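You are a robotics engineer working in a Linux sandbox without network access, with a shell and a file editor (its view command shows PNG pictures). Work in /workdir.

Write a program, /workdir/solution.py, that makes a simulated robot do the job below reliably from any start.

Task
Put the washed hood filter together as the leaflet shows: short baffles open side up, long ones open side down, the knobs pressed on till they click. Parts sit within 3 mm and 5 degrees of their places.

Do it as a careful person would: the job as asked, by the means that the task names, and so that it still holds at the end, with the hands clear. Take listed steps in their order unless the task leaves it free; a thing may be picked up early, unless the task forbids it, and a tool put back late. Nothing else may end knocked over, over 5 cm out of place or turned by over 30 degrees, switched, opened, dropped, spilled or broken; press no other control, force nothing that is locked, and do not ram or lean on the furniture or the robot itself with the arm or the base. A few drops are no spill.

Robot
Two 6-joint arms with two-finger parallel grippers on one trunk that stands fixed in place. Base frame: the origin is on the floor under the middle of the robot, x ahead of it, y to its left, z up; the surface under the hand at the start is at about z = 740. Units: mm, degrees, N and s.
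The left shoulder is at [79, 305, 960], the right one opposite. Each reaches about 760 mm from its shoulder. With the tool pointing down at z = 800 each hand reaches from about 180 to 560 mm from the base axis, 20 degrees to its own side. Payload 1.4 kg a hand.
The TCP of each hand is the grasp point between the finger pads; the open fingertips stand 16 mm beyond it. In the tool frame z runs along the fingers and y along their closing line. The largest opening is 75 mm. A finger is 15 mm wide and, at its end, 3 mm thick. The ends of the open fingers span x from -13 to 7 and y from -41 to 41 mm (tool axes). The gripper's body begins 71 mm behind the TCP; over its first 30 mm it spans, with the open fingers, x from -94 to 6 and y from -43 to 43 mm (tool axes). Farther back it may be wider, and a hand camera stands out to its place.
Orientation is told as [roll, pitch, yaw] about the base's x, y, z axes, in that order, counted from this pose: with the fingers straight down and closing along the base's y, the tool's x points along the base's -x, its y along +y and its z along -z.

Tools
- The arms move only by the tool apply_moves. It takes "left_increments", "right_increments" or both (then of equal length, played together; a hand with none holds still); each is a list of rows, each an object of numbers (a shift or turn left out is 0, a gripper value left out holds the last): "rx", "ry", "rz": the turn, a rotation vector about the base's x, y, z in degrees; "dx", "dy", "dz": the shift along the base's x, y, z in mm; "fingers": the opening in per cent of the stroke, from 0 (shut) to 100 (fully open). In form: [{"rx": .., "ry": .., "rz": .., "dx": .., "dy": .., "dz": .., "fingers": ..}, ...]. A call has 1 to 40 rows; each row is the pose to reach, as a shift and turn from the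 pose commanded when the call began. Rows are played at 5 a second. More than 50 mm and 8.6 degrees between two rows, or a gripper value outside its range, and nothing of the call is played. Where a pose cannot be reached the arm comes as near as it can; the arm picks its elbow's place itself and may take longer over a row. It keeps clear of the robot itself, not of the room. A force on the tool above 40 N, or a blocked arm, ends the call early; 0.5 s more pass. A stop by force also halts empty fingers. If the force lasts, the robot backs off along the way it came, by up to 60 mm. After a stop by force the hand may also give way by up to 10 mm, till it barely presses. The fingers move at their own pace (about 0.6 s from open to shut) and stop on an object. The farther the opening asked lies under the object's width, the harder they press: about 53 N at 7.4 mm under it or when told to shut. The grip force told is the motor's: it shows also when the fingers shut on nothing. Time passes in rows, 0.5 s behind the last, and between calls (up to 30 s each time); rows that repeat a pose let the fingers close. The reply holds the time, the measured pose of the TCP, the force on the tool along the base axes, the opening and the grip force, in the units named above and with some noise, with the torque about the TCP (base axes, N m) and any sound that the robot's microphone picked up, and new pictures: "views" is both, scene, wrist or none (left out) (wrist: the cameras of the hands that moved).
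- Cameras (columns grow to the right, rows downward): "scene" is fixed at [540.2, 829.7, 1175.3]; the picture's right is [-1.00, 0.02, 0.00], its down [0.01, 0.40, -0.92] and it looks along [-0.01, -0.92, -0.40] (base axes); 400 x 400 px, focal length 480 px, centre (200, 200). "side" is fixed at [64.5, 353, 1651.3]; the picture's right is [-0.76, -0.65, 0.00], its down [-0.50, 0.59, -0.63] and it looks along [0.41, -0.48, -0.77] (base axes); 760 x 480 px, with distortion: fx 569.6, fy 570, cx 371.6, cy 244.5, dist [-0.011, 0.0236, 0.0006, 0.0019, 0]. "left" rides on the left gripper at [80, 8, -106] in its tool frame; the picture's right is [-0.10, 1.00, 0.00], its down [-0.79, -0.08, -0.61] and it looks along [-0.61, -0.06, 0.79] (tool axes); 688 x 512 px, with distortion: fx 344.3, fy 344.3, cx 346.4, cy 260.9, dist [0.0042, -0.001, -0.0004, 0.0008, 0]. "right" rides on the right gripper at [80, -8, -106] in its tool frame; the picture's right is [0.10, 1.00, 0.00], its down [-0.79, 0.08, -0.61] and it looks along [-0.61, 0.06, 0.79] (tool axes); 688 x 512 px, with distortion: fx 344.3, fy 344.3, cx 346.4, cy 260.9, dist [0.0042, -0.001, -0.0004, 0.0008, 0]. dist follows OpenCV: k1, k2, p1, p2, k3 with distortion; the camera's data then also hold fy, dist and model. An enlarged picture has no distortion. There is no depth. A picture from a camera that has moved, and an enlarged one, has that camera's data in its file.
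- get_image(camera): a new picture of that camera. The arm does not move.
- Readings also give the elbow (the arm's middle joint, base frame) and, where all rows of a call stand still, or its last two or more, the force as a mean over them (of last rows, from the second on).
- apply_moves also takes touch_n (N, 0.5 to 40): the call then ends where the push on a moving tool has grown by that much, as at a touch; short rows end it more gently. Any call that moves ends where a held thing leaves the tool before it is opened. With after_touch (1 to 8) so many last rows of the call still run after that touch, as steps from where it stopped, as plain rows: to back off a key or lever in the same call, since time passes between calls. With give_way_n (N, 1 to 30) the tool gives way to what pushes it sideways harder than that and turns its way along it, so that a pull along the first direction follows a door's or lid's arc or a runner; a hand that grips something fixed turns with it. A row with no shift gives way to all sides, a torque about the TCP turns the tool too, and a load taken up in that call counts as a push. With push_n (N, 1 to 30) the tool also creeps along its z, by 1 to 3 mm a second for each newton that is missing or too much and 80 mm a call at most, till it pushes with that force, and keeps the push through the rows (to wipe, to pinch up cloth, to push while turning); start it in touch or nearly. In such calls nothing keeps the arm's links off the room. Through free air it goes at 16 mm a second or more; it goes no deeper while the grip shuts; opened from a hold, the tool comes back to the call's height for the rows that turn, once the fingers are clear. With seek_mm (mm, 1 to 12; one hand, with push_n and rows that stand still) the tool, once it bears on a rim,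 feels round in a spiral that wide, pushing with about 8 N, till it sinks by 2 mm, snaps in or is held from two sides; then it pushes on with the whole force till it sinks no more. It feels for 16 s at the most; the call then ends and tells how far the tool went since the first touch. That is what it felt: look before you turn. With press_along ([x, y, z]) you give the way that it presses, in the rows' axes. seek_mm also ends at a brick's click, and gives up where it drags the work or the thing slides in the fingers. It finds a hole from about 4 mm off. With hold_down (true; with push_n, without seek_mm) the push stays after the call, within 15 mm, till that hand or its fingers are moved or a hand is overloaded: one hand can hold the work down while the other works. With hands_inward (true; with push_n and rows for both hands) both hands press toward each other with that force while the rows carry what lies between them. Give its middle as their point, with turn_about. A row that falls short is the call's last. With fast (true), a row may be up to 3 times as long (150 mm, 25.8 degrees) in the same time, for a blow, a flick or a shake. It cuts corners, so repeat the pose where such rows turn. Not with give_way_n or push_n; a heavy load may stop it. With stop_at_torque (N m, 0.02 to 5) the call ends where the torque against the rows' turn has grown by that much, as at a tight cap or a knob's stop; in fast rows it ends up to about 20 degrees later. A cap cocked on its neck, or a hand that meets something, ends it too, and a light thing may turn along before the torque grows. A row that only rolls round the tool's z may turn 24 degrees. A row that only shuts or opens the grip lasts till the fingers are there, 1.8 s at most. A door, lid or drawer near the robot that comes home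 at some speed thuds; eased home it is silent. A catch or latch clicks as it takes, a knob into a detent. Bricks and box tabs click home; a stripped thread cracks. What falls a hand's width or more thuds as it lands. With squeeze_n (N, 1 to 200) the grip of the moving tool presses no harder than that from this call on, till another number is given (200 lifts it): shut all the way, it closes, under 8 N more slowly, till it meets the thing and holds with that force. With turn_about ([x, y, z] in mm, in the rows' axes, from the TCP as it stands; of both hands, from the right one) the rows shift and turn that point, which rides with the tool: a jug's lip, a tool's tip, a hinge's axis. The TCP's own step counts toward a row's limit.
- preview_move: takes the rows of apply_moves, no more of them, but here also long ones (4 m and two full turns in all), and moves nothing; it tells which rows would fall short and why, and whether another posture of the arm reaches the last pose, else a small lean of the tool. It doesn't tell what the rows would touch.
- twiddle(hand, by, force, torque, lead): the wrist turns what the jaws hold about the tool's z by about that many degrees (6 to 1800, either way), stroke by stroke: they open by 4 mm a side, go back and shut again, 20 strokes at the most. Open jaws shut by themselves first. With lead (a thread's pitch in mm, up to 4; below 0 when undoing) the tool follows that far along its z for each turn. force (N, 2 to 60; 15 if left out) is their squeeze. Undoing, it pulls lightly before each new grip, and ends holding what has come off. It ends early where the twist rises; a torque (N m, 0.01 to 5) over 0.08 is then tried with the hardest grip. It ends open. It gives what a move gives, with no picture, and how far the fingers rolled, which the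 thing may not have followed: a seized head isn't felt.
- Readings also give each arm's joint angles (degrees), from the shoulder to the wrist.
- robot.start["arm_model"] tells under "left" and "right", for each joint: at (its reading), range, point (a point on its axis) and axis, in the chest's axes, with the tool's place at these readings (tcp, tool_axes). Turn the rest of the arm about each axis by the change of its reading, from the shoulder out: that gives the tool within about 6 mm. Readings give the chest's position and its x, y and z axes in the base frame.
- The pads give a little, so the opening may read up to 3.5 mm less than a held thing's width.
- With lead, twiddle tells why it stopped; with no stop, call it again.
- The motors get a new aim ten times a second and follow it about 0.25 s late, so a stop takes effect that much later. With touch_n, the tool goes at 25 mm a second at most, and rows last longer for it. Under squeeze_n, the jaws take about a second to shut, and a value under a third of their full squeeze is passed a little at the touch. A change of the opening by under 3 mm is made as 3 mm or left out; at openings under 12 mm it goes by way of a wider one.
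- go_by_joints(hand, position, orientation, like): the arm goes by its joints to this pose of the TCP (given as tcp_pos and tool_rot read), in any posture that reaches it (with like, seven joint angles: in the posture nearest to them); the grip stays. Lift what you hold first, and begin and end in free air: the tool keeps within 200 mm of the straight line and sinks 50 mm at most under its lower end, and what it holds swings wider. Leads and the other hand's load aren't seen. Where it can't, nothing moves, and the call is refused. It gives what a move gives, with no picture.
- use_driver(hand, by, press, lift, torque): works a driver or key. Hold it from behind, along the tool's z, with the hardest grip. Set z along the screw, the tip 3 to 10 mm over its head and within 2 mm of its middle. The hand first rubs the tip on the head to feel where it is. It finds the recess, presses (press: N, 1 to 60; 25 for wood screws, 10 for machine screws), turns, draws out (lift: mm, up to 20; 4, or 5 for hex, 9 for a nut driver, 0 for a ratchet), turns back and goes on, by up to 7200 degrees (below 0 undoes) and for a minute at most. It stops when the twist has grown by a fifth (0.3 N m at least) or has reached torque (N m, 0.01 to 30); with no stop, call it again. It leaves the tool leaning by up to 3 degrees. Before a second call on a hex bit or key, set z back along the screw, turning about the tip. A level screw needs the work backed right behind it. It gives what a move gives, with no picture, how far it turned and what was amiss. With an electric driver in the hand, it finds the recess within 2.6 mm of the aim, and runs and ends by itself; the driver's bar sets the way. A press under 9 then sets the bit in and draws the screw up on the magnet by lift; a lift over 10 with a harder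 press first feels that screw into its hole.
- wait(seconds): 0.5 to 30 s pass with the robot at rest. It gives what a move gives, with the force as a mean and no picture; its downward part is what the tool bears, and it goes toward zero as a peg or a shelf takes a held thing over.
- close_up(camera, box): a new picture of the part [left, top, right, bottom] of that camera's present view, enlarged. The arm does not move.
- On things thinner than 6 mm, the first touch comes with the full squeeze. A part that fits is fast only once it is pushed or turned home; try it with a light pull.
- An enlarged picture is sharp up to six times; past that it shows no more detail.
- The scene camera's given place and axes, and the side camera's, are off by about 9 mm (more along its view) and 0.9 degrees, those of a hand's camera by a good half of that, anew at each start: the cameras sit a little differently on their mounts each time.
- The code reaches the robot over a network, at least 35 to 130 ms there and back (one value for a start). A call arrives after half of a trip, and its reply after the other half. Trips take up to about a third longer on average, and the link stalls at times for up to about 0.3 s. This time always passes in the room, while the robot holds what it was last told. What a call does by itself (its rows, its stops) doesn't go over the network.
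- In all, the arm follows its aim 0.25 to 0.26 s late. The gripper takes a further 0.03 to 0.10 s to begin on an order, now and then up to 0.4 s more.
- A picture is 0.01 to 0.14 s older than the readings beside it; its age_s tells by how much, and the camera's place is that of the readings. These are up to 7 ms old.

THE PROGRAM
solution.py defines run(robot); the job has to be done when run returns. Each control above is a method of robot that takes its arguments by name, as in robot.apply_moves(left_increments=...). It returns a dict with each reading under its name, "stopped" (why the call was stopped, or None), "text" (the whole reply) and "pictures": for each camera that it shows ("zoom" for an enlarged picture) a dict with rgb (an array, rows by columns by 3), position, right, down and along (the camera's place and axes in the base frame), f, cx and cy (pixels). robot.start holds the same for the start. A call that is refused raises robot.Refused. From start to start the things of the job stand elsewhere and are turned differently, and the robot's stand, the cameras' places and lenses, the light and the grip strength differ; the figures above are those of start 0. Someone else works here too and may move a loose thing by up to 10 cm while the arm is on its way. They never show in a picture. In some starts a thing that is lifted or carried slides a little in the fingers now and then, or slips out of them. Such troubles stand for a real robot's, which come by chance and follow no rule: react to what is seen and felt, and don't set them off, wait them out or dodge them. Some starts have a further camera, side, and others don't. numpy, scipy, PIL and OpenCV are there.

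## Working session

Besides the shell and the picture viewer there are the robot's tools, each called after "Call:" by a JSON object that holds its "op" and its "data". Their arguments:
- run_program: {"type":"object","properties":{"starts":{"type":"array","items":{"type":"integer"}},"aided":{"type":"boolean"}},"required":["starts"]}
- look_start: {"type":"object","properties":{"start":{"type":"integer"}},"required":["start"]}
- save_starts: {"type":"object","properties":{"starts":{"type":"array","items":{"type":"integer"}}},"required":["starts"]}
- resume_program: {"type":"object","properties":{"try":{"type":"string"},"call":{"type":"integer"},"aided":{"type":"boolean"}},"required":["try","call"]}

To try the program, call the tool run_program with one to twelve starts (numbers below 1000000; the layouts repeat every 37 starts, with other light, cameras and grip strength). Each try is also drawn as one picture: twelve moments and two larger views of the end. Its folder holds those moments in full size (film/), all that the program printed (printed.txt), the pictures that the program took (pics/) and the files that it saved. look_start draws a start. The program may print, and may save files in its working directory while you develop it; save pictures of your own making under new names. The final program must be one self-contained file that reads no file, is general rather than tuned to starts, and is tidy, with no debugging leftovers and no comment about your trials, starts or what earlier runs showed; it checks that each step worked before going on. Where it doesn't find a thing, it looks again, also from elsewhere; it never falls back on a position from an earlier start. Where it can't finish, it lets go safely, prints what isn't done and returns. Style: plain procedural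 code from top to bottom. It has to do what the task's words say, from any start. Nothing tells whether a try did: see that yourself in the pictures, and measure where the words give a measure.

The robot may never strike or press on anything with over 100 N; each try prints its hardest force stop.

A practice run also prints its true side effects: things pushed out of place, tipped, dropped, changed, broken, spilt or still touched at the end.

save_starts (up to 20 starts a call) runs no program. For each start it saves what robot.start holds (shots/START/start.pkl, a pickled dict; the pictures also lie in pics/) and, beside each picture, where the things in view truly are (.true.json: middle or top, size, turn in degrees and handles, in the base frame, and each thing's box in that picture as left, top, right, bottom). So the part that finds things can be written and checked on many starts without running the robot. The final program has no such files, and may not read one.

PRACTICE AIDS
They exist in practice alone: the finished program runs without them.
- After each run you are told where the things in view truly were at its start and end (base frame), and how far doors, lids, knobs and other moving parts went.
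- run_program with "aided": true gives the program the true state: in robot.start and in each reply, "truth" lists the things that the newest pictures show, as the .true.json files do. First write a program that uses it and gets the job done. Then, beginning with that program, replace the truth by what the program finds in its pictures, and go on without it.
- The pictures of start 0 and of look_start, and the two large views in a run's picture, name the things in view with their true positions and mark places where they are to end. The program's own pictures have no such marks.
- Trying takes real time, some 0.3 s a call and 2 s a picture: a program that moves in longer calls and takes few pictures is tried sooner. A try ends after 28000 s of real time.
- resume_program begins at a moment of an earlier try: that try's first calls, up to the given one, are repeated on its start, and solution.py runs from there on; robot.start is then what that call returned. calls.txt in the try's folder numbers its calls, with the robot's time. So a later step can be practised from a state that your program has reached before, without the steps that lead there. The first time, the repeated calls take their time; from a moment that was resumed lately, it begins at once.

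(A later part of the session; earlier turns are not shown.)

```bash
cd /workdir && cat src/a_geometry.py src/b_w_find.py
```

```text
"""Puts the hood filter together: short baffles, long baffles, clamp bars, knobs.

The hand cameras fit edge models of the frame and the parts. A Kalman filter turns these fits into
the poses of the things and into a correction of each arm's readings. Parts that one arm cannot
carry all the way are set down where the other arm reaches them. Units: mm, degrees, N.
"""
from itertools import product
from types import SimpleNamespace as Record

import cv2
import numpy as np
from numpy.linalg import inv, norm
from scipy.spatial import ConvexHull

HANDS = ("left", "right")
SIDE = {"left": 1, "right": -1}
OTHER = {"left": "right", "right": "left"}
NAMES = {"frame": "filter frame", "short": "short baffle", "long": "long baffle", "bar": "clamp bar", "knob": "knob"}
REST_Z = 744.0      # things on the trays and on the mat stand at this height
PITCH = 52.06       # from one baffle to the next
STUD_X, STUD_Y = 88.7, 132.2
WEB = {"short": 0, "long": 11.45}   # the height at which a baffle's flat side begins


# ---------------------------------------------------------------- poses

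def pose(shift=(0, 0, 0), turn=(0, 0, 0)):
    T = np.eye(4)
    T[:3, :3] = cv2.Rodrigues(np.radians(np.asarray(turn, float)))[0]
    T[:3, 3] = shift
    return T


def spin(x=0, y=0, z=0):
    return pose(turn=(x, y, z))


def twist(d):
    return pose(d[:3], d[3:])


def turn_of(R):
    return np.degrees(cv2.Rodrigues(np.ascontiguousarray(R[:3, :3]))[0].ravel())


def between(A, B):
    """Shift and turn from A to B, in the axes of A."""
    D = inv(A) @ B
    return np.r_[D[:3, 3], turn_of(D)]


def apply(T, points):
    return np.asarray(points, float) @ T[:3, :3].T + T[:3, 3]


def raised(T, height):
    return pose((0, 0, height)) @ T


def heading(T):
    return np.degrees(np.arctan2(T[1, 0], T[0, 0]))


def leaning(lean):
    """The tool pointing down, its fingers leaning toward +x and closing along y."""
    return spin(y=180 - lean)


# ---------------------------------------------------------------- shapes

def solid(points):
    """A convex body: its corners, its face planes, and its edges with the two face normals."""
    hull = ConvexHull(points)
    eq = hull.equations
    edges = [np.r_[hull.points[np.delete(corners, k)].ravel(), eq[i, :3], eq[j, :3]]
             for i, corners in enumerate(hull.simplices) for k, j in enumerate(hull.neighbors[i])
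             if j > i and eq[i, :3] @ eq[j, :3] < 0.99999]
    planes = eq[np.unique(np.round(eq, 4) + 0.0, axis=0, return_index=True)[1]]
    return Record(points=hull.points[hull.vertices], planes=planes, edges=np.array(edges))


def block(*layers):
    return solid([(x, y, z) for x0, x1, y0, y1, z in layers for x in (x0, x1) for y in (y0, y1)])


def box(x0, x1, y0, y1, z0, z1):
    return block((x0, x1, y0, y1, z0), (x0, x1, y0, y1, z1))


def circle(radius, z):
    a = np.arange(24) * np.pi / 12
    return np.c_[radius * np.cos(a), radius * np.sin(a), np.full(24, z)]


def lathe(T, *rings):
    return solid(apply(T, np.vstack([circle(radius, z) for radius, z in rings])))


def hole(x, radius, z):
    """The edges round the top of a hole."""
    a = circle(radius, z) + (x, 0, 0)
    b = np.roll(a, 1, axis=0)
    return np.c_[a, b, np.tile((0, 0, 1), (24, 1)), ((x, 0, z) - (a + b) / 2) / radius]


def depth_in(solids, points):
    """How deep each point lies in the nearest body; below zero outside."""
    return np.max([-(points @ s.planes[:, :3].T + s.planes[:, 3]).max(1) for s in solids], axis=0)


def shape(solids, step, more_edges=(), shows=lambda points: True):
    """Bodies together with points spread along their outer edges."""
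    edges = np.vstack([s.edges for s in solids] + list(more_edges))
    length = norm(edges[:, 3:6] - edges[:, :3], axis=1)
    count = np.ceil(length / step).astype(int)
    part = np.concatenate([(np.arange(n) + 0.5) / n for n in count])[:, None]
    edges, length, count = (np.repeat(a, count, axis=0) for a in (edges, length, count))
    run, n1, n2 = edges[:, 3:6] - edges[:, :3], edges[:, 6:9], edges[:, 9:]
    points = edges[:, :3] + part * run
    keep = (depth_in(solids, points + 0.2 * n1 - 0.1 * n2) < 0) & (depth_in(solids, points + 0.2 * n2 - 0.1 * n1) < 0)
    keep &= shows(points)
    corners = np.vstack([s.points for s in solids])
    return Record(solids=solids, points=points[keep], along=(run / length[:, None])[keep], n1=n1[keep], n2=n2[keep],
                  weight=np.minimum(1, length / count / (0.7 * step))[keep], corners=corners, high=corners.max(0))


def frame_shape():
    solids = []
    for s in (-1, 1):
        rail = (-79.4, 79.4, s * 121.8, s * 142)
        wall = (s * 97.3, s * 100.5, -122.1, 122.1)
        solids += [block((*rail, 0), (*rail, 14.8), (-79.4, 79.4, s * 123.7, s * 140.3, 18.3)),
                   block((*wall, 0), (*wall, 16), (s * 98, s * 99.8, -122.1, 122.1, 19.2)),
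                   box(s * 64.1, s * 98, -122.1, 122.1, 0, 3.5),
                   box(s * 81.3, s * 98, -122.1, 122.1, 1, 7.2)]
        for t in (-1, 1):
            solids += [box(s * 79.4, s * 100.5, t * 122.1, t * 142, 0, 22.7),
                       lathe(pose((s * STUD_X, t * STUD_Y, 0)), (2.95, 20), (2.95, 37), (1.95, 38))]
        for y in PITCH * np.arange(-1.5, 2):
            tooth = (s * 66.1, s * 81.1, y - 8.2, y + 8.2)
            seat = (s * 81.7, s * 97.5, y - 14.3, y + 14.3)
            solids += [block((*tooth, 1), (*tooth, 11.1), (s * 66.1, s * 81.1, y - 5.4, y + 5.4, 16)),
                       block((*seat, 2), (*seat, 17.1), (s * 82.7, s * 96, y - 11.9, y + 11.9, 21))]
    return shape(solids, 4)


def channel(half, web):
    """A baffle of this half length. A thin wall shows one edge."""
    solids = [box(-half, half, s * 15.5, s * 16.85, 0, 12.85) for s in (-1, 1)]
    solids.append(box(-half, half, -15.5, 15.5, web, web + 1.4))
    return shape(solids, 3, shows=lambda points: np.abs(np.abs(points[:, 1]) - 15.5) > 0.01)


def bar_shape():
    solids = [box(-141, 141, -8.85, 8.85, 0, 5.5),
              lathe(pose((0, 0, 33.5), (0, 90, 0)), (2.8, -41), (2.8, 41))]
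    solids += [lathe(pose((x, 0, 0)), (2.8, 4), (2.8, 29.5)) for x in (-45, 45)]
    return shape(solids, 3, [hole(x, 4, 5.5) for x in (-STUD_Y, STUD_Y)])


def finger_solids(width):
    """The outer ends of the fingers, in the tool's axes."""
    corners = [(6, 0, 16), (-6.5, 0, 16), (6, 1.9, 16), (-6.5, 1.9, 16),
               (6.5, 1.8, -40), (6.5, 15.4, -40), (-54.8, 1.8, -40), (-54.8, 1.9, -40)]
    return [solid([(x, s * (width / 2 + y), z) for x, y, z in corners]) for s in (-1, 1)]


def hand_solids(width):
    """A generous outline of the gripper, in the tool's axes."""
    corners = [(7, 0, 16), (-8, 0, 16), (7, 3, 16), (-8, 3, 16),
               (7, 0, -71), (7, 28, -71), (-94, 0, -71), (-94, 10, -71)]
    fingers = [solid([(x, s * (width / 2 + y), z) for x, y, z in corners]) for s in (-1, 1)]
    return fingers + [box(-94, 8, -55, 55, -105, -60), box(-80, -8, -36, 36, -240, -100)]


# Loose parts have their origin in the middle of their foot and their length along x.
SHAPES = {
    "frame": frame_shape(),
    "short": channel(80, WEB["short"]),
    "long": channel(95.5, WEB["long"]),
    "bar": bar_shape(),
    "knob": shape([lathe(pose(), (8.75, 0), (8.75, 10.7)),
                   lathe(pose(), (8.75, 9.7), (10.3, 11.2), (11, 13), (11, 17.8), (5, 19.8))], 2),
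}

# Where the parts belong, in the frame's axes and in the order of the leaflet.
PLACES = {
    "short": [pose((0, k * PITCH, 3.5)) for k in range(-2, 3)],
    "long": [pose((0, (k + 0.5) * PITCH, 9.6)) for k in range(-2, 2)],
    "bar": [pose((s * STUD_X, 0, 22.7), (0, 0, 90)) for s in (-1, 1)],
    "knob": [pose((s * STUD_X, t * STUD_Y, 28.2)) for s in (-1, 1) for t in (-1, 1)],
}

# The turns by which a fallen part comes to lie on its side or its back.
TIPPED = {
    "frame": [],
    "short": [spin(x=roll) for roll in (-90, 90, 180)],
    "long": [spin(x=roll) for roll in (-90, 90, 180)],
    "bar": [spin(x=roll) for roll in (-102, 102)],
    "knob": [spin(z=yaw) @ spin(y=79) for yaw in range(0, 360, 30)] + [spin(y=180)],
}


def lying(kind, turn):
    """The pose of a part that is turned like this and rests on the origin."""
    corners = apply(turn, SHAPES[kind].corners)
    return pose((*-(corners.min(0) + corners.max(0))[:2] / 2, -corners[:, 2].min())) @ turn


# ---------------------------------------------------------------- the arms

LINKS = np.array([(0, 0, 0), (20, 0, 0), (0, 0, 264), (245, 0, 60), (74, 0, 0), (0, 0, 0)], float)
AXES = np.array([(0, 0, 1), (0, 1, 0), (0, 1, 0), (0, 1, 0), (0, 0, 1), (1, 0, 0)], float)
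FLANGE = pose((166.4, 0, -44), (0, 90, 0))
FOREARM, FOREARM_BEND = np.hypot(245, 60), np.degrees(np.arctan2(245, 60))
LOWEST = np.array([-140, -88, 16 - FOREARM_BEND, -88, -88, -118])
HIGHEST = np.array([140, 118, 85, 88, 88, 118])
MASSES = [(1.4, (0, 0, 132)), (1.0, (122, 0, 30)), (0.45, (37, 0, 0)), (0.4, (35, 0, 0)), (0.8, (70, 0, 0))]
FRICTION = np.array([0.1, 0.38, 0.15, 0.1, 0.17, 0.16])   # a joint trails its command by this much
STIFFNESS = np.radians([80, 80, 80, 40, 10, 10])          # N m for each degree that it trails


def shoulder(hand):
    return np.array([60, 300 * SIDE[hand], 960.0])


def links(hand, q):
    frames = [pose(shoulder(hand))]
    for link, axis, angle in zip(LINKS, AXES, q):
        frames.append(frames[-1] @ pose(link, axis * angle))
    return frames[1:]


def forward(hand, q):
    return links(hand, q)[-1] @ FLANGE


def joints_for(hand, T, straightest=np.cos(np.radians(16))):
    """The joint angles for a tool pose. Out of reach, the arm stretches toward it as far as it may."""
    wrist = T @ inv(FLANGE)
    x, y, z = wrist[:3, 3] - shoulder(hand)
    base = np.arctan2(y, x)
    R = spin(z=-np.degrees(base)) @ wrist
    pitch = np.arctan2(-R[2, 0], R[0, 0])
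    out, up = np.hypot(x, y) - 20 - 74 * np.cos(pitch), z + 74 * np.sin(pitch)
    bend = np.arccos(np.clip((out ** 2 + up ** 2 - 264 ** 2 - FOREARM ** 2) / (528 * FOREARM), -1, straightest))
    upper = np.arctan2(out, up) - np.arctan2(FOREARM * np.sin(bend), 264 + FOREARM * np.cos(bend))
    elbow = bend - np.radians(FOREARM_BEND)
    return np.degrees([base, upper, elbow, pitch - upper - elbow,
                       np.arcsin(np.clip(R[1, 0], -1, 1)), np.arctan2(-R[1, 2], R[1, 1])])


def gravity_torques(hand, q):
    frames = links(hand, q)
    torques, mass, moment = np.zeros(6), 0, np.zeros(3)
    for j in range(5, 0, -1):
        kg, centre = MASSES[j - 1]
        mass, moment = mass + kg, moment + kg * apply(frames[j], centre)
        arm, axis = moment - mass * frames[j][:3, 3], frames[j][:3, :3] @ AXES[j]
        torques[j] = 0.0098 * (axis[1] * arm[0] - axis[0] * arm[1])
    return torques


def yielding(hand, q, force):
    """How far the soft joints give way while the tool exerts this force."""
    tip = forward(hand, q)[:3, 3]
    torques = [np.cross(tip - T[:3, 3], force) @ T[:3, :3] @ axis for T, axis in zip(links(hand, q), AXES)]
    return np.array(torques) / 1000 / STIFFNESS


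def read_tool(reply, hand):
    roll, pitch, yaw = reply[hand + "_tool_rot"]
    return pose(reply[hand + "_tcp_pos"], (0, 0, yaw)) @ spin(y=pitch) @ spin(x=roll) @ leaning(0)


# ---------------------------------------------------------------- finding a lost part

def swollen(mask, size):
    return cv2.dilate(np.uint8(mask), np.ones((size, size))) > 0


def edge_marks(shot, form, T, screens):
    """The pixels on and beside a shape's visible edges."""
    index, marks = visible(shot, form, T, screens), np.zeros(shot.grey.shape, np.uint8)
    ends = [pixels(shot, apply(T, form.points[index] + reach * form.along[index])) for reach in (-1.5, 1.5)]
    cv2.polylines(marks, list(np.int32(np.rint(np.stack(ends, 1)))), False, 1)
    return swollen(marks, 5)


def depth_picture(solids, T, rays):
    """How far along the camera's axis each pixel's ray meets a body at T."""
    bands = np.array_split(rays.reshape(-1, 3), rays.size // 24000 + 1)
    return np.concatenate([entry(solids, T, band) for band in bands], dtype=np.float32).reshape(rays.shape[:2])


def take_stock(job, shot, kind):
    """Notes for each pixel what the known things explain, and whether it has the colour of metal."""
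    shot.eye, shot.screens = camera(job, shot.hand), screens_in(job, shot, known(job))
    shot.pixels = np.float32(np.stack(np.meshgrid(*map(np.arange, shot.size)), -1))
    shot.rays = np.dstack([(shot.pixels - shot.centre) / shot.f, np.ones(shot.grey.shape)])
    depths = [depth_picture(solids, T, shot.rays) for solids, T, _ in shot.screens]
    shot.depth, shot.light, shot.colour = np.min(depths, 0), shot.tone.max(2), np.ptp(shot.tone, axis=2)
    black = [True] * len(HANDS) + [thing.kind == "knob" for thing in known(job)]
    shot.black = swollen(np.isfinite(np.compress(black, depths, 0)).any(0), 15)
    shot.stray = (shot.colour < 0.17) & (shot.light > np.median(shot.light) - 0.3) & ~swollen(np.isfinite(shot.depth), 7)
    shot.lines = cv2.Canny(np.uint8(np.clip(110 * (shot.tone - 3.3), 0, 255)), 14, 28, L2gradient=True) > 0
    for i, thing in enumerate(known(job) if kind != "knob" else [], len(HANDS)):
        shot.explained[edge_marks(shot, thing.form, shot.screens[i][1], shot.screens[:i] + shot.screens[i + 1:])] = 1


def at_height(shot, u, height):
    """The points at this height over the table that show at these pixels."""
    rays = np.c_[(u - shot.centre) / shot.f, np.ones(len(u))] @ shot.eye[:3, :3].T
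    return shot.eye[:3, 3] + rays * (REST_Z + height - shot.eye[2, 3]) / np.minimum(rays[:, 2:], -0.01)


def knob_guesses(shot):
    """Poses of a knob at the patches of its size that are darkest against what is round them."""
    def ring(radius, image):
        spokes = [np.float32(shot.pixels + scale[..., None] * u) for u in circle(radius, 0)[::2, :2]]
        return np.sort([cv2.remap(image, u, None, cv2.INTER_LINEAR, borderMode=cv2.BORDER_REPLICATE) for u in spokes], 0)

    fall, light, guesses = -shot.rays @ shot.up, cv2.GaussianBlur(shot.light, (0, 0), 1.5), []
    scale = shot.f * fall / (shot.eye[2, 3] - REST_Z - 20)
    dark = ring(18, light)[1:9].mean(0) - ring(8.5, light + 2 * np.maximum(shot.colour - 0.3, 0))[6:11].mean(0)
    dark *= ~shot.black & (fall > 0.5)
    for _ in range(3):
        _, darkest, _, u = cv2.minMaxLoc(dark)
        cv2.circle(dark, u, 25, 0, -1)
        heights = (10, 26, 42) if swollen(np.isfinite(shot.depth), 25)[u[::-1]] else (10,)
        for height in heights * (darkest > 0.28):
            T = pose(at_height(shot, np.array([u]), height)[0] - (0, 0, 10))
            guesses += [(T @ lying("knob", turn), (4, 4, 4, 12, 12, 0.1)) for turn in [pose()] + TIPPED["knob"]]
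    return guesses


def edge_guesses(shot, kind):
    """Poses of a baffle or bar along the longest straight edges of metal that nothing explains."""
    def mean_along(image, ends):
        u = np.clip(np.linspace(*ends, 30), 0, shot.size - 1).astype(int)
        return image[u[:, 1], u[:, 0]].mean()

    lines, edges = cv2.createLineSegmentDetector().detect(np.uint8(np.clip(shot.rgb.min(2), 0, 255)))[0], []
    for ends in () if lines is None else lines.reshape(-1, 2, 2):
        (a, b), across = at_height(shot, ends, 20), (ends[1] - ends[0])[::-1] * (4, -4) / norm(ends[1] - ends[0])
        grey = max(mean_along(shot.grey, ends + across), mean_along(shot.grey, ends - across))
        length = norm(b - a) * grey * (1 - mean_along(shot.explained, ends))
        if length > 25 and max(a[0], b[0]) < 780 and max(norm(p - shot.eye[:3, 3]) for p in (a, b)) < 550:
            edges.append((length, a, b))
    half, width, _ = SHAPES[kind].high
    guesses = []
    for _, a, b in sorted(edges, key=lambda edge: -edge[0])[:6]:
        T = pose((a + b) / 2 - (0, 0, 13), (0, 0, np.degrees(np.arctan2(*(b - a)[1::-1]))))
        spare = half - norm(b - a) / 2
        guesses += [(T @ pose((along, side * width, 0)) @ lying(kind, turn), (8, 6, 8, 18, 5, 2))
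                    for along in ((-spare, spare) if spare > 12 else (0,))
                    for side in (-0.8, 0.8) for turn in [pose()] + TIPPED[kind]]
    return guesses


def wrong_shading(shot, kind, T):
    """From 0 to 1: a baffle's flat side is evenly lit, whereas its hollow side darkens toward the walls."""
    if kind not in WEB:
        return 0
    web = apply(T, [(x, y, WEB[kind] + 0.7) for y in range(-12, 13, 3) for x in range(-64, 65, 8)])
    u = tuple(np.clip(pixels(shot, web), 0, shot.size - 1).astype(int).T[::-1])
    seen = (in_picture(shot, web) & (web[:, 2] < shot.depth[u])).reshape(9, -1).all(0)
    if not seen.any():
        return 0.5
    light, eye = shot.light[u].reshape(9, -1)[:, seen], inv(T)[1:3, 3]
    hollow = eye[1] / norm(eye) * (1 if kind == "short" else -1)
    return abs(hollow) * np.clip((0.08 - np.ptp(np.median(light - light.mean(0), 1))) / 0.04 * np.sign(hollow), 0, 1)


def contact(job, thing, T):
    """How deep a part at T sinks into the table or the known things; below zero, how far it is clear of them."""
    corners = apply(T, thing.form.corners)
    depths = [REST_Z - corners[:, 2].min()]
    for other in known(job):
        P = where(job, other)
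        depths += [depth_in(other.form.solids, apply(inv(P), corners)).max(),
                   depth_in(thing.form.solids, apply(inv(T) @ P, other.form.points[::2])).max()]
    return max(depths)


def merit(job, shot, thing, found):
    """How well a fit explains the picture: by its edges, and by what lies within and round its outline."""
    T, form = shot.eye @ found.pose, thing.form
    u = np.clip(pixels(shot, apply(found.pose, form.corners)), 0, shot.size - 1).astype(int)[:, ::-1]
    part = tuple(slice(max(low - 9, 0), high + 10) for low, high in zip(u.min(0), u.max(0)))
    scene = shot.depth[part]
    inside = depth_picture(form.solids, found.pose, shot.rays[part]) < scene
    around = swollen(inside, 9 if thing.kind == "knob" else 15) & ~swollen(inside, 4)
    others = [middle(where(job, other), other) for other in known(job) if other is not job.frame]
    if not around.any() or any(norm(middle(T, thing) - other) < 14 for other in others):
        return 0
    shown = len(visible(shot, form, found.pose, shot.screens)) / (len(visible(shot, form, found.pose, [])) + 1)
    shown *= in_picture(shot, apply(found.pose, form.points)).mean()
    adrift = max(0, abs(contact(job, thing, T) + 1) - 4)
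    value = found.score * min(1, 0.1 + 1.1 * shown) - 0.025 * adrift - 0.04 * (T[2, 2] < 0.7)
    if thing.kind == "knob":
        darker = np.percentile(shot.light[part][around], 25) - np.percentile(shot.light[part][inside], 75)
        return value + 0.5 * min(darker, 0.4) - 0.15
    plain = ~swollen(~inside, 5) & ~edge_marks(shot, form, found.pose, shot.screens)[part]
    value -= (shot.lines[part][plain].sum() + 2) / (plain.sum() + 20) + 0.3 * (1 - shot.grey[part][inside].mean())
    value += 0.1 * shot.stray[part][inside].mean() - 0.6 * shot.stray[part][around].mean()
    return value - 0.1 * wrong_shading(shot, thing.kind, found.pose)


def try_pose(job, shot, thing, T, prior):
    found = fit(shot, thing.form, inv(shot.eye) @ T, prior, shot.screens)
    discount = 0.04 * sum(alike(thing, shot.eye @ found.pose, P) for P in thing.refuted)
    return Record(pose=shot.eye @ found.pose, covariance=found.covariance,
                  merit=merit(job, shot, thing, found) / job.arms[shot.hand].clarity - discount)


def alike(thing, A, B):
    return norm(middle(A, thing) - middle(B, thing)) < 6 and A[:3, 2] @ B[:3, 2] > 0.97


def distinct(thing, tried, count):
    """The best of the tried poses that differ from each other."""
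    best = []
    for found in sorted(tried, key=lambda found: -found.merit):
        if found.merit > 0.45 and not any(alike(thing, found.pose, other.pose) for other in best):
            best.append(found)
    return best[:count]


def candidates(job, shot, thing):
    """The poses at which the picture may show a lost part, the likeliest first."""
    def attempt(guesses):
        return [try_pose(job, shot, thing, T, np.diag(np.square(spread))) for T, spread in guesses]

    kind, centre = thing.kind, pose(middle(pose(), thing))
    take_stock(job, shot, kind)
    if kind == "knob":
        return distinct(thing, attempt(knob_guesses(shot)), 10)
    spots = [T for _, T in spot(shot, shot.eye, kind, screens_in(job, shot, known(job), 4), 0.6, 0.5)[:3]]
    level = [T @ lying(kind, turn) for T in spots for turn in [pose()] + TIPPED[kind]]
    level += [thing.pose] + [job.frame.pose @ place for place in PLACES[kind]]
    tried = attempt(edge_guesses(shot, kind) + [(T, (8, 5, 5, 8, 3, 3)) for T in level])
    tried += attempt((found.pose @ centre @ spin(x=roll) @ inv(centre), (8, 6, 6, 8, 4, 2))
                     for found in distinct(thing, tried, 3) for roll in range(30, 360, 30))
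    return distinct(thing, tried, 10)


def find_again(job, thing, looks):
    """Enters a lost part at the pose that two pictures, each with its candidates, bear out best."""
    leeway, best = np.diag(np.square([2.5, 2.5, 2.5, 1, 0.7, 0.7])), 2 * 0.62
    for (_, options), (shot, _) in (looks, looks[::-1]):
        for found in options:
            checked = try_pose(job, shot, thing, found.pose, 4 * found.covariance + leeway)
            if found.merit + checked.merit > best:
                best = found.merit + checked.merit
                suppose(job, thing, max(checked, found, key=lambda f: f.merit).pose, (4, 4, 3, 4, 2.5, 2))
```

```bash
cd /workdir && cat src/b_vision.py
```

```text
# ---------------------------------------------------------------- fitting shapes to a picture

def shot_of(picture, casts):
    """A hand's picture without its distortion, its colours balanced on the grey of the gripper.

    The gripper mirrors what lies near it, so its colour is taken from all pictures of this camera so far.
    """
    up = np.array([picture[axis][2] for axis in ("right", "down", "along")])
    f, centre = picture["f"], np.array([picture["cx"], picture["cy"]]) - 0.5
    lens = [np.array([[f, 0, centre[0]], [0, fy, centre[1]], [0, 0, 1]]) for fy in (picture.get("fy", f), f)]
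    maps = cv2.initUndistortRectifyMap(lens[0], np.array(picture.get("dist", [0] * 5), float), None, lens[1],
                                       picture["rgb"].shape[1::-1], cv2.CV_32F)
    rgb = cv2.remap(picture["rgb"], *maps, cv2.INTER_CUBIC, borderMode=cv2.BORDER_REPLICATE)
    gripper = np.median(rgb[476:510, 220:450], axis=(0, 1)) + 1
    casts.append(gripper / gripper.mean())
    rgb = np.float32(rgb / np.median(casts, 0))
    tone = cv2.GaussianBlur(np.log(rgb + 25), (0, 0), 0.7)
    return Record(rgb=rgb, f=f, centre=centre, size=np.array(rgb.shape[1::-1]), up=up, tone=tone,
                  grey=np.clip((0.44 - np.ptp(tone, axis=2)) / 0.2, 0.02, 1), explained=np.zeros_like(tone[..., 0]))


def pixels(shot, points):
    return shot.centre + shot.f * points[:, :2] / np.maximum(points[:, 2:], 1)


def in_picture(shot, points):
    u = pixels(shot, points)
    return (points[:, 2] > 15) & (u > 3).all(1) & (u < shot.size - 4).all(1)


def entry(solids, T, points, grow=0):
    """At what share of the way from the camera to each point a body at T is met; all in the camera's axes."""
    back = inv(T)
    rays, first = points @ back[:3, :3].T, np.full(len(points), np.inf)
    for s in solids:
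        slope = s.planes[:, :3] @ rays.T + 1e-9
        t = -(s.planes @ back[:, 3] - grow)[:, None] / slope
        into = np.where(slope < 0, t, 0).max(0, initial=0)
        first = np.where(into < np.minimum(first, np.where(slope > 0, t, np.inf).min(0, initial=np.inf)), into, first)
    return first


def behind(solids, T, points, grow):
    return entry(solids, T, points, grow) < 1


def visible(shot, form, T, screens):
    """The edge points that show. Screens are (bodies, pose, margin) that may stand before them."""
    points, rays = apply(T, form.points), form.points - inv(T)[:3, 3]
    front1, front2 = np.sum(rays * form.n1, 1) < 0, np.sum(rays * form.n2, 1) < 0
    crease = front1 & (np.sum(form.n1 * form.n2, 1) < 0.9)
    index = np.flatnonzero(((front1 != front2) | crease) & in_picture(shot, points))
    for solids, place, grow in list(screens) + [(form.solids, T, -0.15)]:
        index = index[~behind(solids, place, points[index], grow)]
    return index


def edges_of(shot, form, T, index, prior):
    """Where these edge points lie in the picture, and how they move across the edge with the pose."""
    points, along = apply(T, form.points[index]), form.along[index] @ T[:3, :3].T
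    depth = points[:, 2:]
    tangent = along[:, :2] - points[:, :2] * along[:, 2:] / depth
    length = norm(tangent, axis=1, keepdims=True) + 1e-9
    tangent /= length
    normal = tangent[:, ::-1] * (-1, 1)
    slope = (np.c_[normal, -np.sum(normal * points[:, :2], 1)[:, None] / depth] * shot.f / depth) @ T[:3, :3]
    J = np.c_[slope, np.radians(np.cross(form.points[index], slope))]
    n1, n2, up = form.n1[index], form.n2[index], shot.up @ T[:3, :3]
    upper, lower = np.where((n1 @ up > n2 @ up)[:, None], [n1, n2], [n2, n1])
    on_top = upper @ up > 0.5
    inward = on_top * np.sign(np.sum(slope * (upper * np.sum(n1 * n2, 1, keepdims=True) - lower), 1))
    weight = form.weight[index] * np.where(on_top, 1, 0.6) * np.minimum(1, length * shot.f / depth)[:, 0]
    leverage = weight * np.sum(J @ inv((J.T * weight) @ J + 30 * inv(prior)) * J, 1)
    return Record(at=pixels(shot, points), tangent=tangent, normal=normal, J=J, weight=weight,
                  inward=inward[:, None], share=(weight / weight.sum() + leverage / leverage.sum()) / 2)


def contrast(shot, edges, reach):
    """The strength of the picture's edges, every half pixel across each of the shape's edges.

    Also how much each counts: half if it is explained otherwise, and at a top face as far as that side is grey.
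    """
    def sample(image, across, along):
        u = (edges.at + along * edges.tangent)[:, None] + across[..., None] * edges.normal[:, None]
        return cv2.remap(image, np.float32(u), None, cv2.INTER_LINEAR, borderMode=cv2.BORDER_REPLICATE)

    across = np.arange(-reach - 0.5, reach + 0.6, 0.5)
    tone = sum(sample(shot.tone, across, k) for k in range(-2, 3)) / 5
    grey = np.where(edges.inward, sample(shot.grey, across[1:-1] + 2 * edges.inward, 0), 1)
    return norm(tone[:, 2:] - tone[:, :-2], axis=2), grey * (1 - sample(shot.explained, across[1:-1], 0) / 2)


def rough_fit(shot, form, T, prior, screens, seed):
    """The best of many poses drawn round T."""
    random = np.random.default_rng(seed)
    edges = edges_of(shot, form, T, random.permutation(visible(shot, form, T, screens))[:500], prior)
    spread = np.sqrt(np.sum(edges.J @ prior * edges.J, 1))
    reach = int(np.clip(3 * np.percentile(spread, 95), 8, 60))
    strength, grey = contrast(shot, edges, reach)
    strength = np.float32(grey * strength / (strength + 0.08))
    tries = random.normal(size=(4000, 6)) @ np.linalg.cholesky(prior).T
    for blur in np.geomspace(reach / 6, 0.8, 7):
        ridge = cv2.GaussianBlur(strength, (0, 1), 2 * blur) - cv2.GaussianBlur(strength, (0, 1), 8 * blur)
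        ridge[:, [0, -1]] = 0
        column = np.clip(np.rint(2 * (tries @ edges.J.T + reach)), 0, 4 * reach).astype(int)
        score = ridge[np.arange(len(ridge)), column] @ edges.share
        score = score / max(score.max(), 1e-6) - 0.01 * np.sum(tries @ inv(prior) * tries, 1)
        best = tries[np.argsort(-score)[:50]]
        near = inv((edges.J.T * edges.share) @ edges.J / (0.6 * blur) ** 2 + 4 * inv(prior))
        tries = np.vstack([best, np.repeat(best, 20, 0) + random.normal(size=(1000, 6)) @ np.linalg.cholesky(near).T])
    return T @ twist(best[0])


def fine_fit(shot, form, T, expected, prior, screens):
    """Draws the shape's edges onto the picture's. Gives the pose, a score, and the pose's covariance."""
    for reach, widths in ((6, np.geomspace(3, 1.2, 8)), (4, (1.2, 1, 0.8, 0.7, 0.6, 0.6))):
        index = visible(shot, form, T, screens)
        if len(index) < 12:
            return Record(pose=T, score=0, covariance=prior)
        edges = edges_of(shot, form, T, index, prior)
        strength, grey = contrast(shot, edges, reach)
        a, b, c = strength[:, :-2], strength[:, 1:-1], strength[:, 2:]
        vertex = np.clip(0.5 * (a - c) / np.minimum(a - 2 * b + c, -1e-9), -0.5, 0.5)
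        offset = 0.5 * (np.arange(1, 4 * reach) + vertex) - reach
        clear = np.maximum(b - 0.012, 0) * ((b > a) & (b >= c))
        clear = grey[:, 1:-1] * clear / (clear + 0.04)
        step, gone = np.zeros(6), between(expected, T)
        for width in widths:
            miss = offset - (edges.J @ step)[:, None]
            match = clear * np.exp(-0.5 * (miss / width) ** 2)
            total = match.sum(1) + 1e-9
            weighted = edges.J.T * edges.weight * total / (total + 0.25) / (2 * width) ** 2
            covariance = inv(weighted @ edges.J + inv(prior))
            step += covariance @ (weighted @ (np.sum(match * miss, 1) / total) - inv(prior) @ (step + gone))
        T = T @ twist(step)
    match = (clear * np.exp(-0.5 * miss ** 2)).max(1)
    return Record(pose=T, score=match @ edges.share, covariance=covariance)


def fit(shot, form, T, prior, screens=()):
    if len(visible(shot, form, T, screens)) < 12:
        return Record(pose=T, score=0, covariance=prior)
    starts = [T] + [rough_fit(shot, form, T, prior, screens, seed) for seed in range(2)]
    fits = [fine_fit(shot, form, start, T, 4 * prior, screens) for start in starts]
    return max(fits, key=lambda f: f.score - 0.006 * between(T, f.pose) @ inv(prior) @ between(T, f.pose))


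def camera_mount(reply, hand):
    """Where the camera sits on the tool, measured from the fingertips in its own picture."""
    picture = reply["pictures"][hand]
    left, _, right = np.linalg.svd(np.c_[picture["right"], picture["down"], picture["along"]])
    camera = pose(picture["position"])
    camera[:3, :3] = left @ right
    tips = shape(finger_solids(reply[hand + "_width"]), 2)
    tips.weight *= np.clip((tips.points[:, 2] + 30) / 30, 1e-3, 1)
    shot, T = shot_of(picture, []), inv(camera) @ read_tool(reply, hand)
    shot.up = T[:3, 2]
    prior = np.diag(np.square([5, 5, 5, 0.08, 0.08, 0.08]))
    fits = [fit(shot, tips, pose((0, 0, depth)) @ T, prior) for depth in range(-24, 25, 8)]
    return inv(max(fits, key=lambda found: found.score).pose)


# ---------------------------------------------------------------- spotting things by their colour

CELL = 2.5
GRID = np.stack(np.meshgrid(np.arange(170, 830, CELL), np.arange(-650, 700, CELL), indexing="ij"), -1)
SHOWS_AT = {"frame": 14, "short": 7, "long": 12.8, "bar": 5.5, "knob": 14}   # height of the face seen from above


def zones(kind, x, y):
    """The parts of a thing's outline seen from above: those on it and those round it."""
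    x, y, (length, width, _) = np.abs(x), np.abs(y), SHAPES[kind].high
    if kind == "knob":
        return [np.hypot(x, y) < 9], [np.abs(np.hypot(x, y) - 22) < 4]
    if kind == "frame":
        return ([(np.abs(x - 83) < 13) & (y < 125), (np.abs(y - 132) < 7) & (x < 90)],
                [(np.abs(x - 116) < 8) & (y < 140), (np.abs(y - 157) < 8) & (x < 100)])
    on = y < width - 3
    return ([on & (x < length - 3), on & (np.abs(x - length + 9) < 6)],
            [(np.abs(y - width - 9) < 4) & (x < length), on & (np.abs(x - length - 9) < 6)])


def stencil(kind, yaw):
    half = int(norm(SHAPES[kind].high[:2]) / CELL) + 10
    x, y = np.mgrid[-half:half + 1, -half:half + 1] * CELL
    c, s = np.cos(np.radians(yaw)), np.sin(np.radians(yaw))
    on, around = zones(kind, c * x + s * y, c * y - s * x)
    return [np.float32(sum(z / z.sum() for z in group) / len(group) / 2) for group in (on, around)]


def from_above(shot, eye, height, screens):
    """The picture laid onto a level plane: how metallic and how dark each cell is, zero where unseen."""
    points = apply(inv(eye), np.c_[GRID.reshape(-1, 2), np.full(GRID.size // 2, height)])
    seen = in_picture(shot, points) & (norm(points, axis=1) < 2.2 * (eye[2, 3] - height))
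    for solids, place, grow in screens:
        seen[seen] = ~behind(solids, place, points[seen], grow)
    u = pixels(shot, points).reshape(GRID.shape).astype(np.float32)
    rgb = cv2.remap(cv2.GaussianBlur(shot.rgb, (0, 0), 1), u, None, cv2.INTER_LINEAR) + np.float32(1)
    seen, light = seen.reshape(GRID.shape[:2]), rgb.max(2)
    dark = np.clip((0.55 - light / (np.median(light[seen]) if seen.any() else 255)) / 0.1, -1, 1)
    metal = np.minimum(np.clip((rgb.min(2) / light - 0.75) / 0.06, -1, 1), -dark)
    return np.float32(metal * seen), np.float32(dark * seen), np.float32(seen)


def spot(shot, eye, kind, screens, least, unseen=0):
    """Level poses at which the picture shows something like this kind of thing, each with a score.

    Up to a third of the outline that is out of sight counts as unseen: 1 for it, -1 against it.
    """
    def under(layer, weights):
        return cv2.filter2D(layer, -1, weights, borderType=cv2.BORDER_CONSTANT)

    metal, dark, seen = from_above(shot, eye, REST_Z + SHOWS_AT[kind], screens)
    yaws = [0] if kind == "knob" else np.arange(-90, 90, 2 if kind == "bar" else 4)
    scores = []
    for yaw in yaws:
        on, around = stencil(kind, yaw)
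        inside = under(np.maximum(dark, np.minimum(metal, 0)) if kind == "knob" else metal, on)
        score = inside - under(dark if kind == "knob" else metal, around)
        if unseen:
            score += unseen * np.minimum(1 - under(seen, on + around), 0.33)
        scores.append(score * (inside > 0.15))
    best, which, found = np.max(scores, 0), np.argmax(scores, 0), []
    while best.max() > least and len(found) < 8:
        cell = np.unravel_index(best.argmax(), best.shape)
        T = pose((*GRID[cell], REST_Z), (0, 0, yaws[which[cell]]))
        found.append((best[cell], T))
        best[(np.abs((GRID - GRID[cell]) @ T[:2, :2]) < SHAPES[kind].high[:2] + 12).all(2)] = 0
    return found


# ---------------------------------------------------------------- what is known, and how well

# An arm's error: its base's pose, its joints' zeros, their sag and play under weight, and its tool's pose.
ARM_SPREAD = np.r_[4, 4, 4, 0.6, 0.6, 0.6, [1.5] * 6, [0.15] * 6, [0.2] * 6, 3, 3, 3, 1.5, 1.5, 1.5]
ARM_DRIFT = np.r_[[0] * 24, 0.5, 0.5, 0.5, 0.1, 0.1, 0.1]    # what 200 mm of travel add to it
ARM_RATTLE = 0.12 * (np.arange(30) == 6)                     # no weight takes up the first joint's play
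ON_TRAY = (15, 15, 0.3, 0.2, 0.1, 6)
SLID = (6, 0.7, 5, 1.5, 9, 1.5)                              # how far a part may slide in the fingers


def begin(robot):
    kinds = ["frame"] + [kind for kind, places in PLACES.items() for _ in places]
    things = [Record(kind=kind, form=SHAPES[kind], pose=None, home=None, holder=None, place=None, lost=True, fast=False,
                     match=np.inf, unseen=0, refuted=[], slot=np.arange(6) + 60 + 6 * i) for i, kind in enumerate(kinds)]
    arms = {hand: Record(slot=np.arange(30) + 30 * i, mount=camera_mount(robot.start, hand), clarity=0.6,
                         command=joints_for(hand, read_tool(robot.start, hand)), slack=0, trim=0, misses=[],
                         casts=[], last_look=read_tool(robot.start, hand)) for i, hand in enumerate(HANDS)}
    spread = np.r_[ARM_SPREAD, ARM_SPREAD, np.ones(6 * len(things))]
    return Record(robot=robot, reply=robot.start, heard="", arms=arms, things=things, frame=things[0],
                  state=np.zeros(len(spread)), covariance=np.diag(spread ** 2))


def joints(job, hand):
    return joints_for(hand, read_tool(job.reply, hand), straightest=1)


def tool(job, hand, q=None, state=None):
    """The true pose of the tool at these readings of the joints."""
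    q = joints(job, hand) if q is None else q
    base, zero, sag, play, tip = (job.state if state is None else state)[job.arms[hand].slot].reshape(5, 6)
    root, torques = pose(shoulder(hand)), gravity_torques(hand, q)
    q = q + zero + sag * torques + play * np.tanh(torques / 0.1)
    return root @ twist(base) @ inv(root) @ forward(hand, q) @ twist(tip)


def aim(job, hand, T):
    """The readings of the joints at which the tool truly is at T."""
    q = joints_for(hand, T)
    for _ in range(2):
        q = joints_for(hand, forward(hand, q) @ inv(tool(job, hand, q)) @ T)
    return q


def camera(job, hand, state=None):
    return tool(job, hand, state=state) @ job.arms[hand].mount


def where(job, thing, state=None):
    """A thing's pose in the base frame. Its own pose is kept in the axes of its holder: a hand or the frame."""
    own = thing.pose if state is None else thing.pose @ twist(state[thing.slot])
    if thing.holder == "frame":
        return where(job, job.frame, state) @ own
    return tool(job, thing.holder, state=state) @ own if thing.holder else own


def suppose(job, thing, T, spread, holder=None):
    """Forgets what was known about a thing's pose and starts anew from T."""
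    thing.pose, thing.holder, thing.lost = T, holder, False
    job.covariance[thing.slot] = job.covariance[:, thing.slot] = 0
    doubt(job, thing, spread)


def scatter(thing, spread):
    """The covariance of a thing's pose for a spread along its own axes or, if it is held, along the tool's."""
    steps = np.diag(np.array(spread, float))
    if thing.holder in HANDS:
        steps = np.array([100 * between(thing.pose, twist(step / 100) @ thing.pose) for step in steps])
    steps[:, 5] *= thing.kind != "knob"
    return steps.T @ steps + 1e-3 * np.eye(6)


def doubt(job, thing, spread):
    job.covariance[np.ix_(thing.slot, thing.slot)] += scatter(thing, spread)


def lose(job, thing):
    """Keeps only the pose at which a thing was last believed to be."""
    thing.pose, thing.holder, thing.place, thing.lost = where(job, thing), None, None, True


def refute(job, thing):
    """Gives up a part as lost because it could not be taken where it seemed to lie."""
    lose(job, thing)
    thing.refuted.append(thing.pose)


def known(job):
    return [thing for thing in job.things if not (thing.lost or thing.holder == "frame" and job.frame.lost)]


def middle(T, thing):
    return apply(T, (0, 0, thing.form.high[2] / 2))


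def levelled(T, thing):
    """The upright pose on the table under a part at T."""
    return pose((*middle(T, thing)[:2], REST_Z), (0, 0, heading(T)))


def covers(job, thing, point, margin=8):
    """Whether a point lies over or under a thing that stands upright."""
    T = where(job, thing)
    return bool((np.abs(apply(inv(T), (*point[:2], T[2, 3]))[:2]) < thing.form.high[:2] + margin).all())


def listen(job, reply):
    job.heard += "".join(line for line in reply["text"].splitlines() if line.startswith("heard"))
    return reply


def photo(job, hand):
    arm, now = job.arms[hand], read_tool(job.reply, hand)
    travel = min(norm(between(arm.last_look, now) * (1, 1, 1, 3, 3, 3)) / 200 + 0.05, 2)
    job.covariance[arm.slot, arm.slot] += travel * ARM_DRIFT ** 2 + ARM_RATTLE ** 2
    arm.last_look = now
    shot = shot_of(listen(job, job.robot.get_image(camera=hand))["pictures"][hand], arm.casts)
    shot.hand = hand
    return shot


def screens_in(job, shot, things, grow=0.7):
    back = inv(camera(job, shot.hand))
    return ([(hand_solids(job.reply[hand + "_width"]), back @ tool(job, hand), 1.5) for hand in HANDS]
            + [(thing.form.solids, back @ where(job, thing), grow) for thing in things])


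def track(job, shot, thing, found=None, leeway=30):
    """Looks for a thing where it is expected, at most about leeway beside that, and learns from the fit."""
    def view(state):
        return inv(camera(job, shot.hand, state)) @ where(job, thing, state)

    arm = job.arms[shot.hand]
    expected, J = view(job.state), np.zeros((6, len(job.state)))
    for i in {*thing.slot, *job.frame.slot, *arm.slot, *job.arms.get(thing.holder, arm).slot}:
        J[:, i] = between(expected, view(job.state + 0.01 * (np.arange(len(job.state)) == i))) / 0.01
    ray = np.r_[inv(expected)[:3, 3], 0, 0, 0]
    blur = np.diag(np.square([0.15, 0.15, 0.15, 0.1, 0.1, 0.1]))
    blur += np.outer(ray, ray) * (0.002 if thing is job.frame else 0.005) ** 2
    spread = J @ job.covariance @ J.T
    if found is None:
        beside = np.diag([1, 1, 1, 0, 0, 1.5]) - np.outer(ray, ray) / (ray @ ray)
        screens = screens_in(job, shot, [other for other in known(job) if other is not thing])
        found = fit(shot, thing.form, expected, inv(inv(spread + 4 * blur) + beside / leeway ** 2), screens)
        if thing.holder in HANDS and found.score < 0.85 * arm.clarity:
            slid = fit(shot, thing.form, expected, spread + scatter(thing, SLID), screens)
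            if slid.score > max(found.score + 0.08, 0.7 * arm.clarity):
                doubt(job, thing, SLID)
                return track(job, shot, thing, slid)
    surprise, total = between(expected, found.pose), spread + found.covariance + blur
    if found.score < 0.62 * arm.clarity or surprise @ inv(total) @ surprise > 45:
        return False
    if thing is job.frame:
        arm.clarity += 0.2 * (found.score + 0.04 - arm.clarity)
    gain = job.covariance @ J.T @ inv(total)
    job.state += gain @ surprise
    job.covariance -= gain @ total @ gain.T
    for other in job.things:
        if other.pose is not None:
            other.pose = other.pose @ twist(job.state[other.slot])
        job.state[other.slot] = 0
    return True


def find_frame(job, shot):
    """Enters the frame if the picture shows it. The camera may still be tilted some degrees from its reading."""
    frame, screens, spots = job.frame, screens_in(job, shot, []), []
    for tilt in (-6, -3, 0, 3, 6):
        eye = camera(job, shot.hand) @ spin(x=tilt)
        spots += [(score, inv(eye) @ T, T) for score, T in spot(shot, eye, "frame", screens, 0.4)]
    inside = [thing for thing in job.things if thing.holder == "frame"]
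    prior = np.diag(np.square([10, 10, 12, 3, 3, 3]))
    for _, seen_at, T in sorted(spots, key=lambda s: -s[0])[:6]:
        if frame.pose is not None and T[:3, 0] @ frame.pose[:3, 0] < 0:
            seen_at, T = seen_at @ spin(z=180), T @ spin(z=180)
        found = Record(pose=seen_at)
        for spread in (prior, prior / 9):
            contents = [(thing.form.solids, found.pose @ thing.pose, 0.7) for thing in inside]
            found = fit(shot, frame.form, found.pose, spread, screens + contents)
        if found.score > 0.68 * job.arms[shot.hand].clarity:
            suppose(job, frame, T, (40, 40, 0.3, 0.2, 0.1, 8) if frame.pose is None else (40, 40, 2, 1, 1, 8))
            frame.lost = not track(job, shot, frame, found)
            if not frame.lost:
                return


def enter_parts(job, shot):
    """Enters the parts that the picture shows on their trays. Where two kinds fit, the better match stays."""
    eye, screens, spots = camera(job, shot.hand), screens_in(job, shot, []), []
    for kind in PLACES:
        least, unseen = {"bar": (0.68, 0.5), "knob": (0.7, 0)}.get(kind, (0.76, -1))
        spots += [(score, kind, T) for score, T in spot(shot, eye, kind, screens, least, unseen)]
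    for score, kind, T in sorted(spots, key=lambda s: -s[0]):
        there = [thing for thing in known(job) if covers(job, thing, T[:3, 3])]
        new = next((thing for thing in job.things if thing.kind == kind and thing.pose is None), None)
        if there and there[0].kind == kind:
            there[0].match = max(there[0].match, score)
            track(job, shot, there[0])
        elif new and all(other.match < score for other in there):
            for other in there:
                other.lost = True
            suppose(job, new, T, ON_TRAY)
            new.match, fits = score, track(job, shot, new, leeway=3)
            for other in there:
                other.lost = False
            for mistaken in there if fits else [new]:
                mistaken.pose, mistaken.lost = None, True
```

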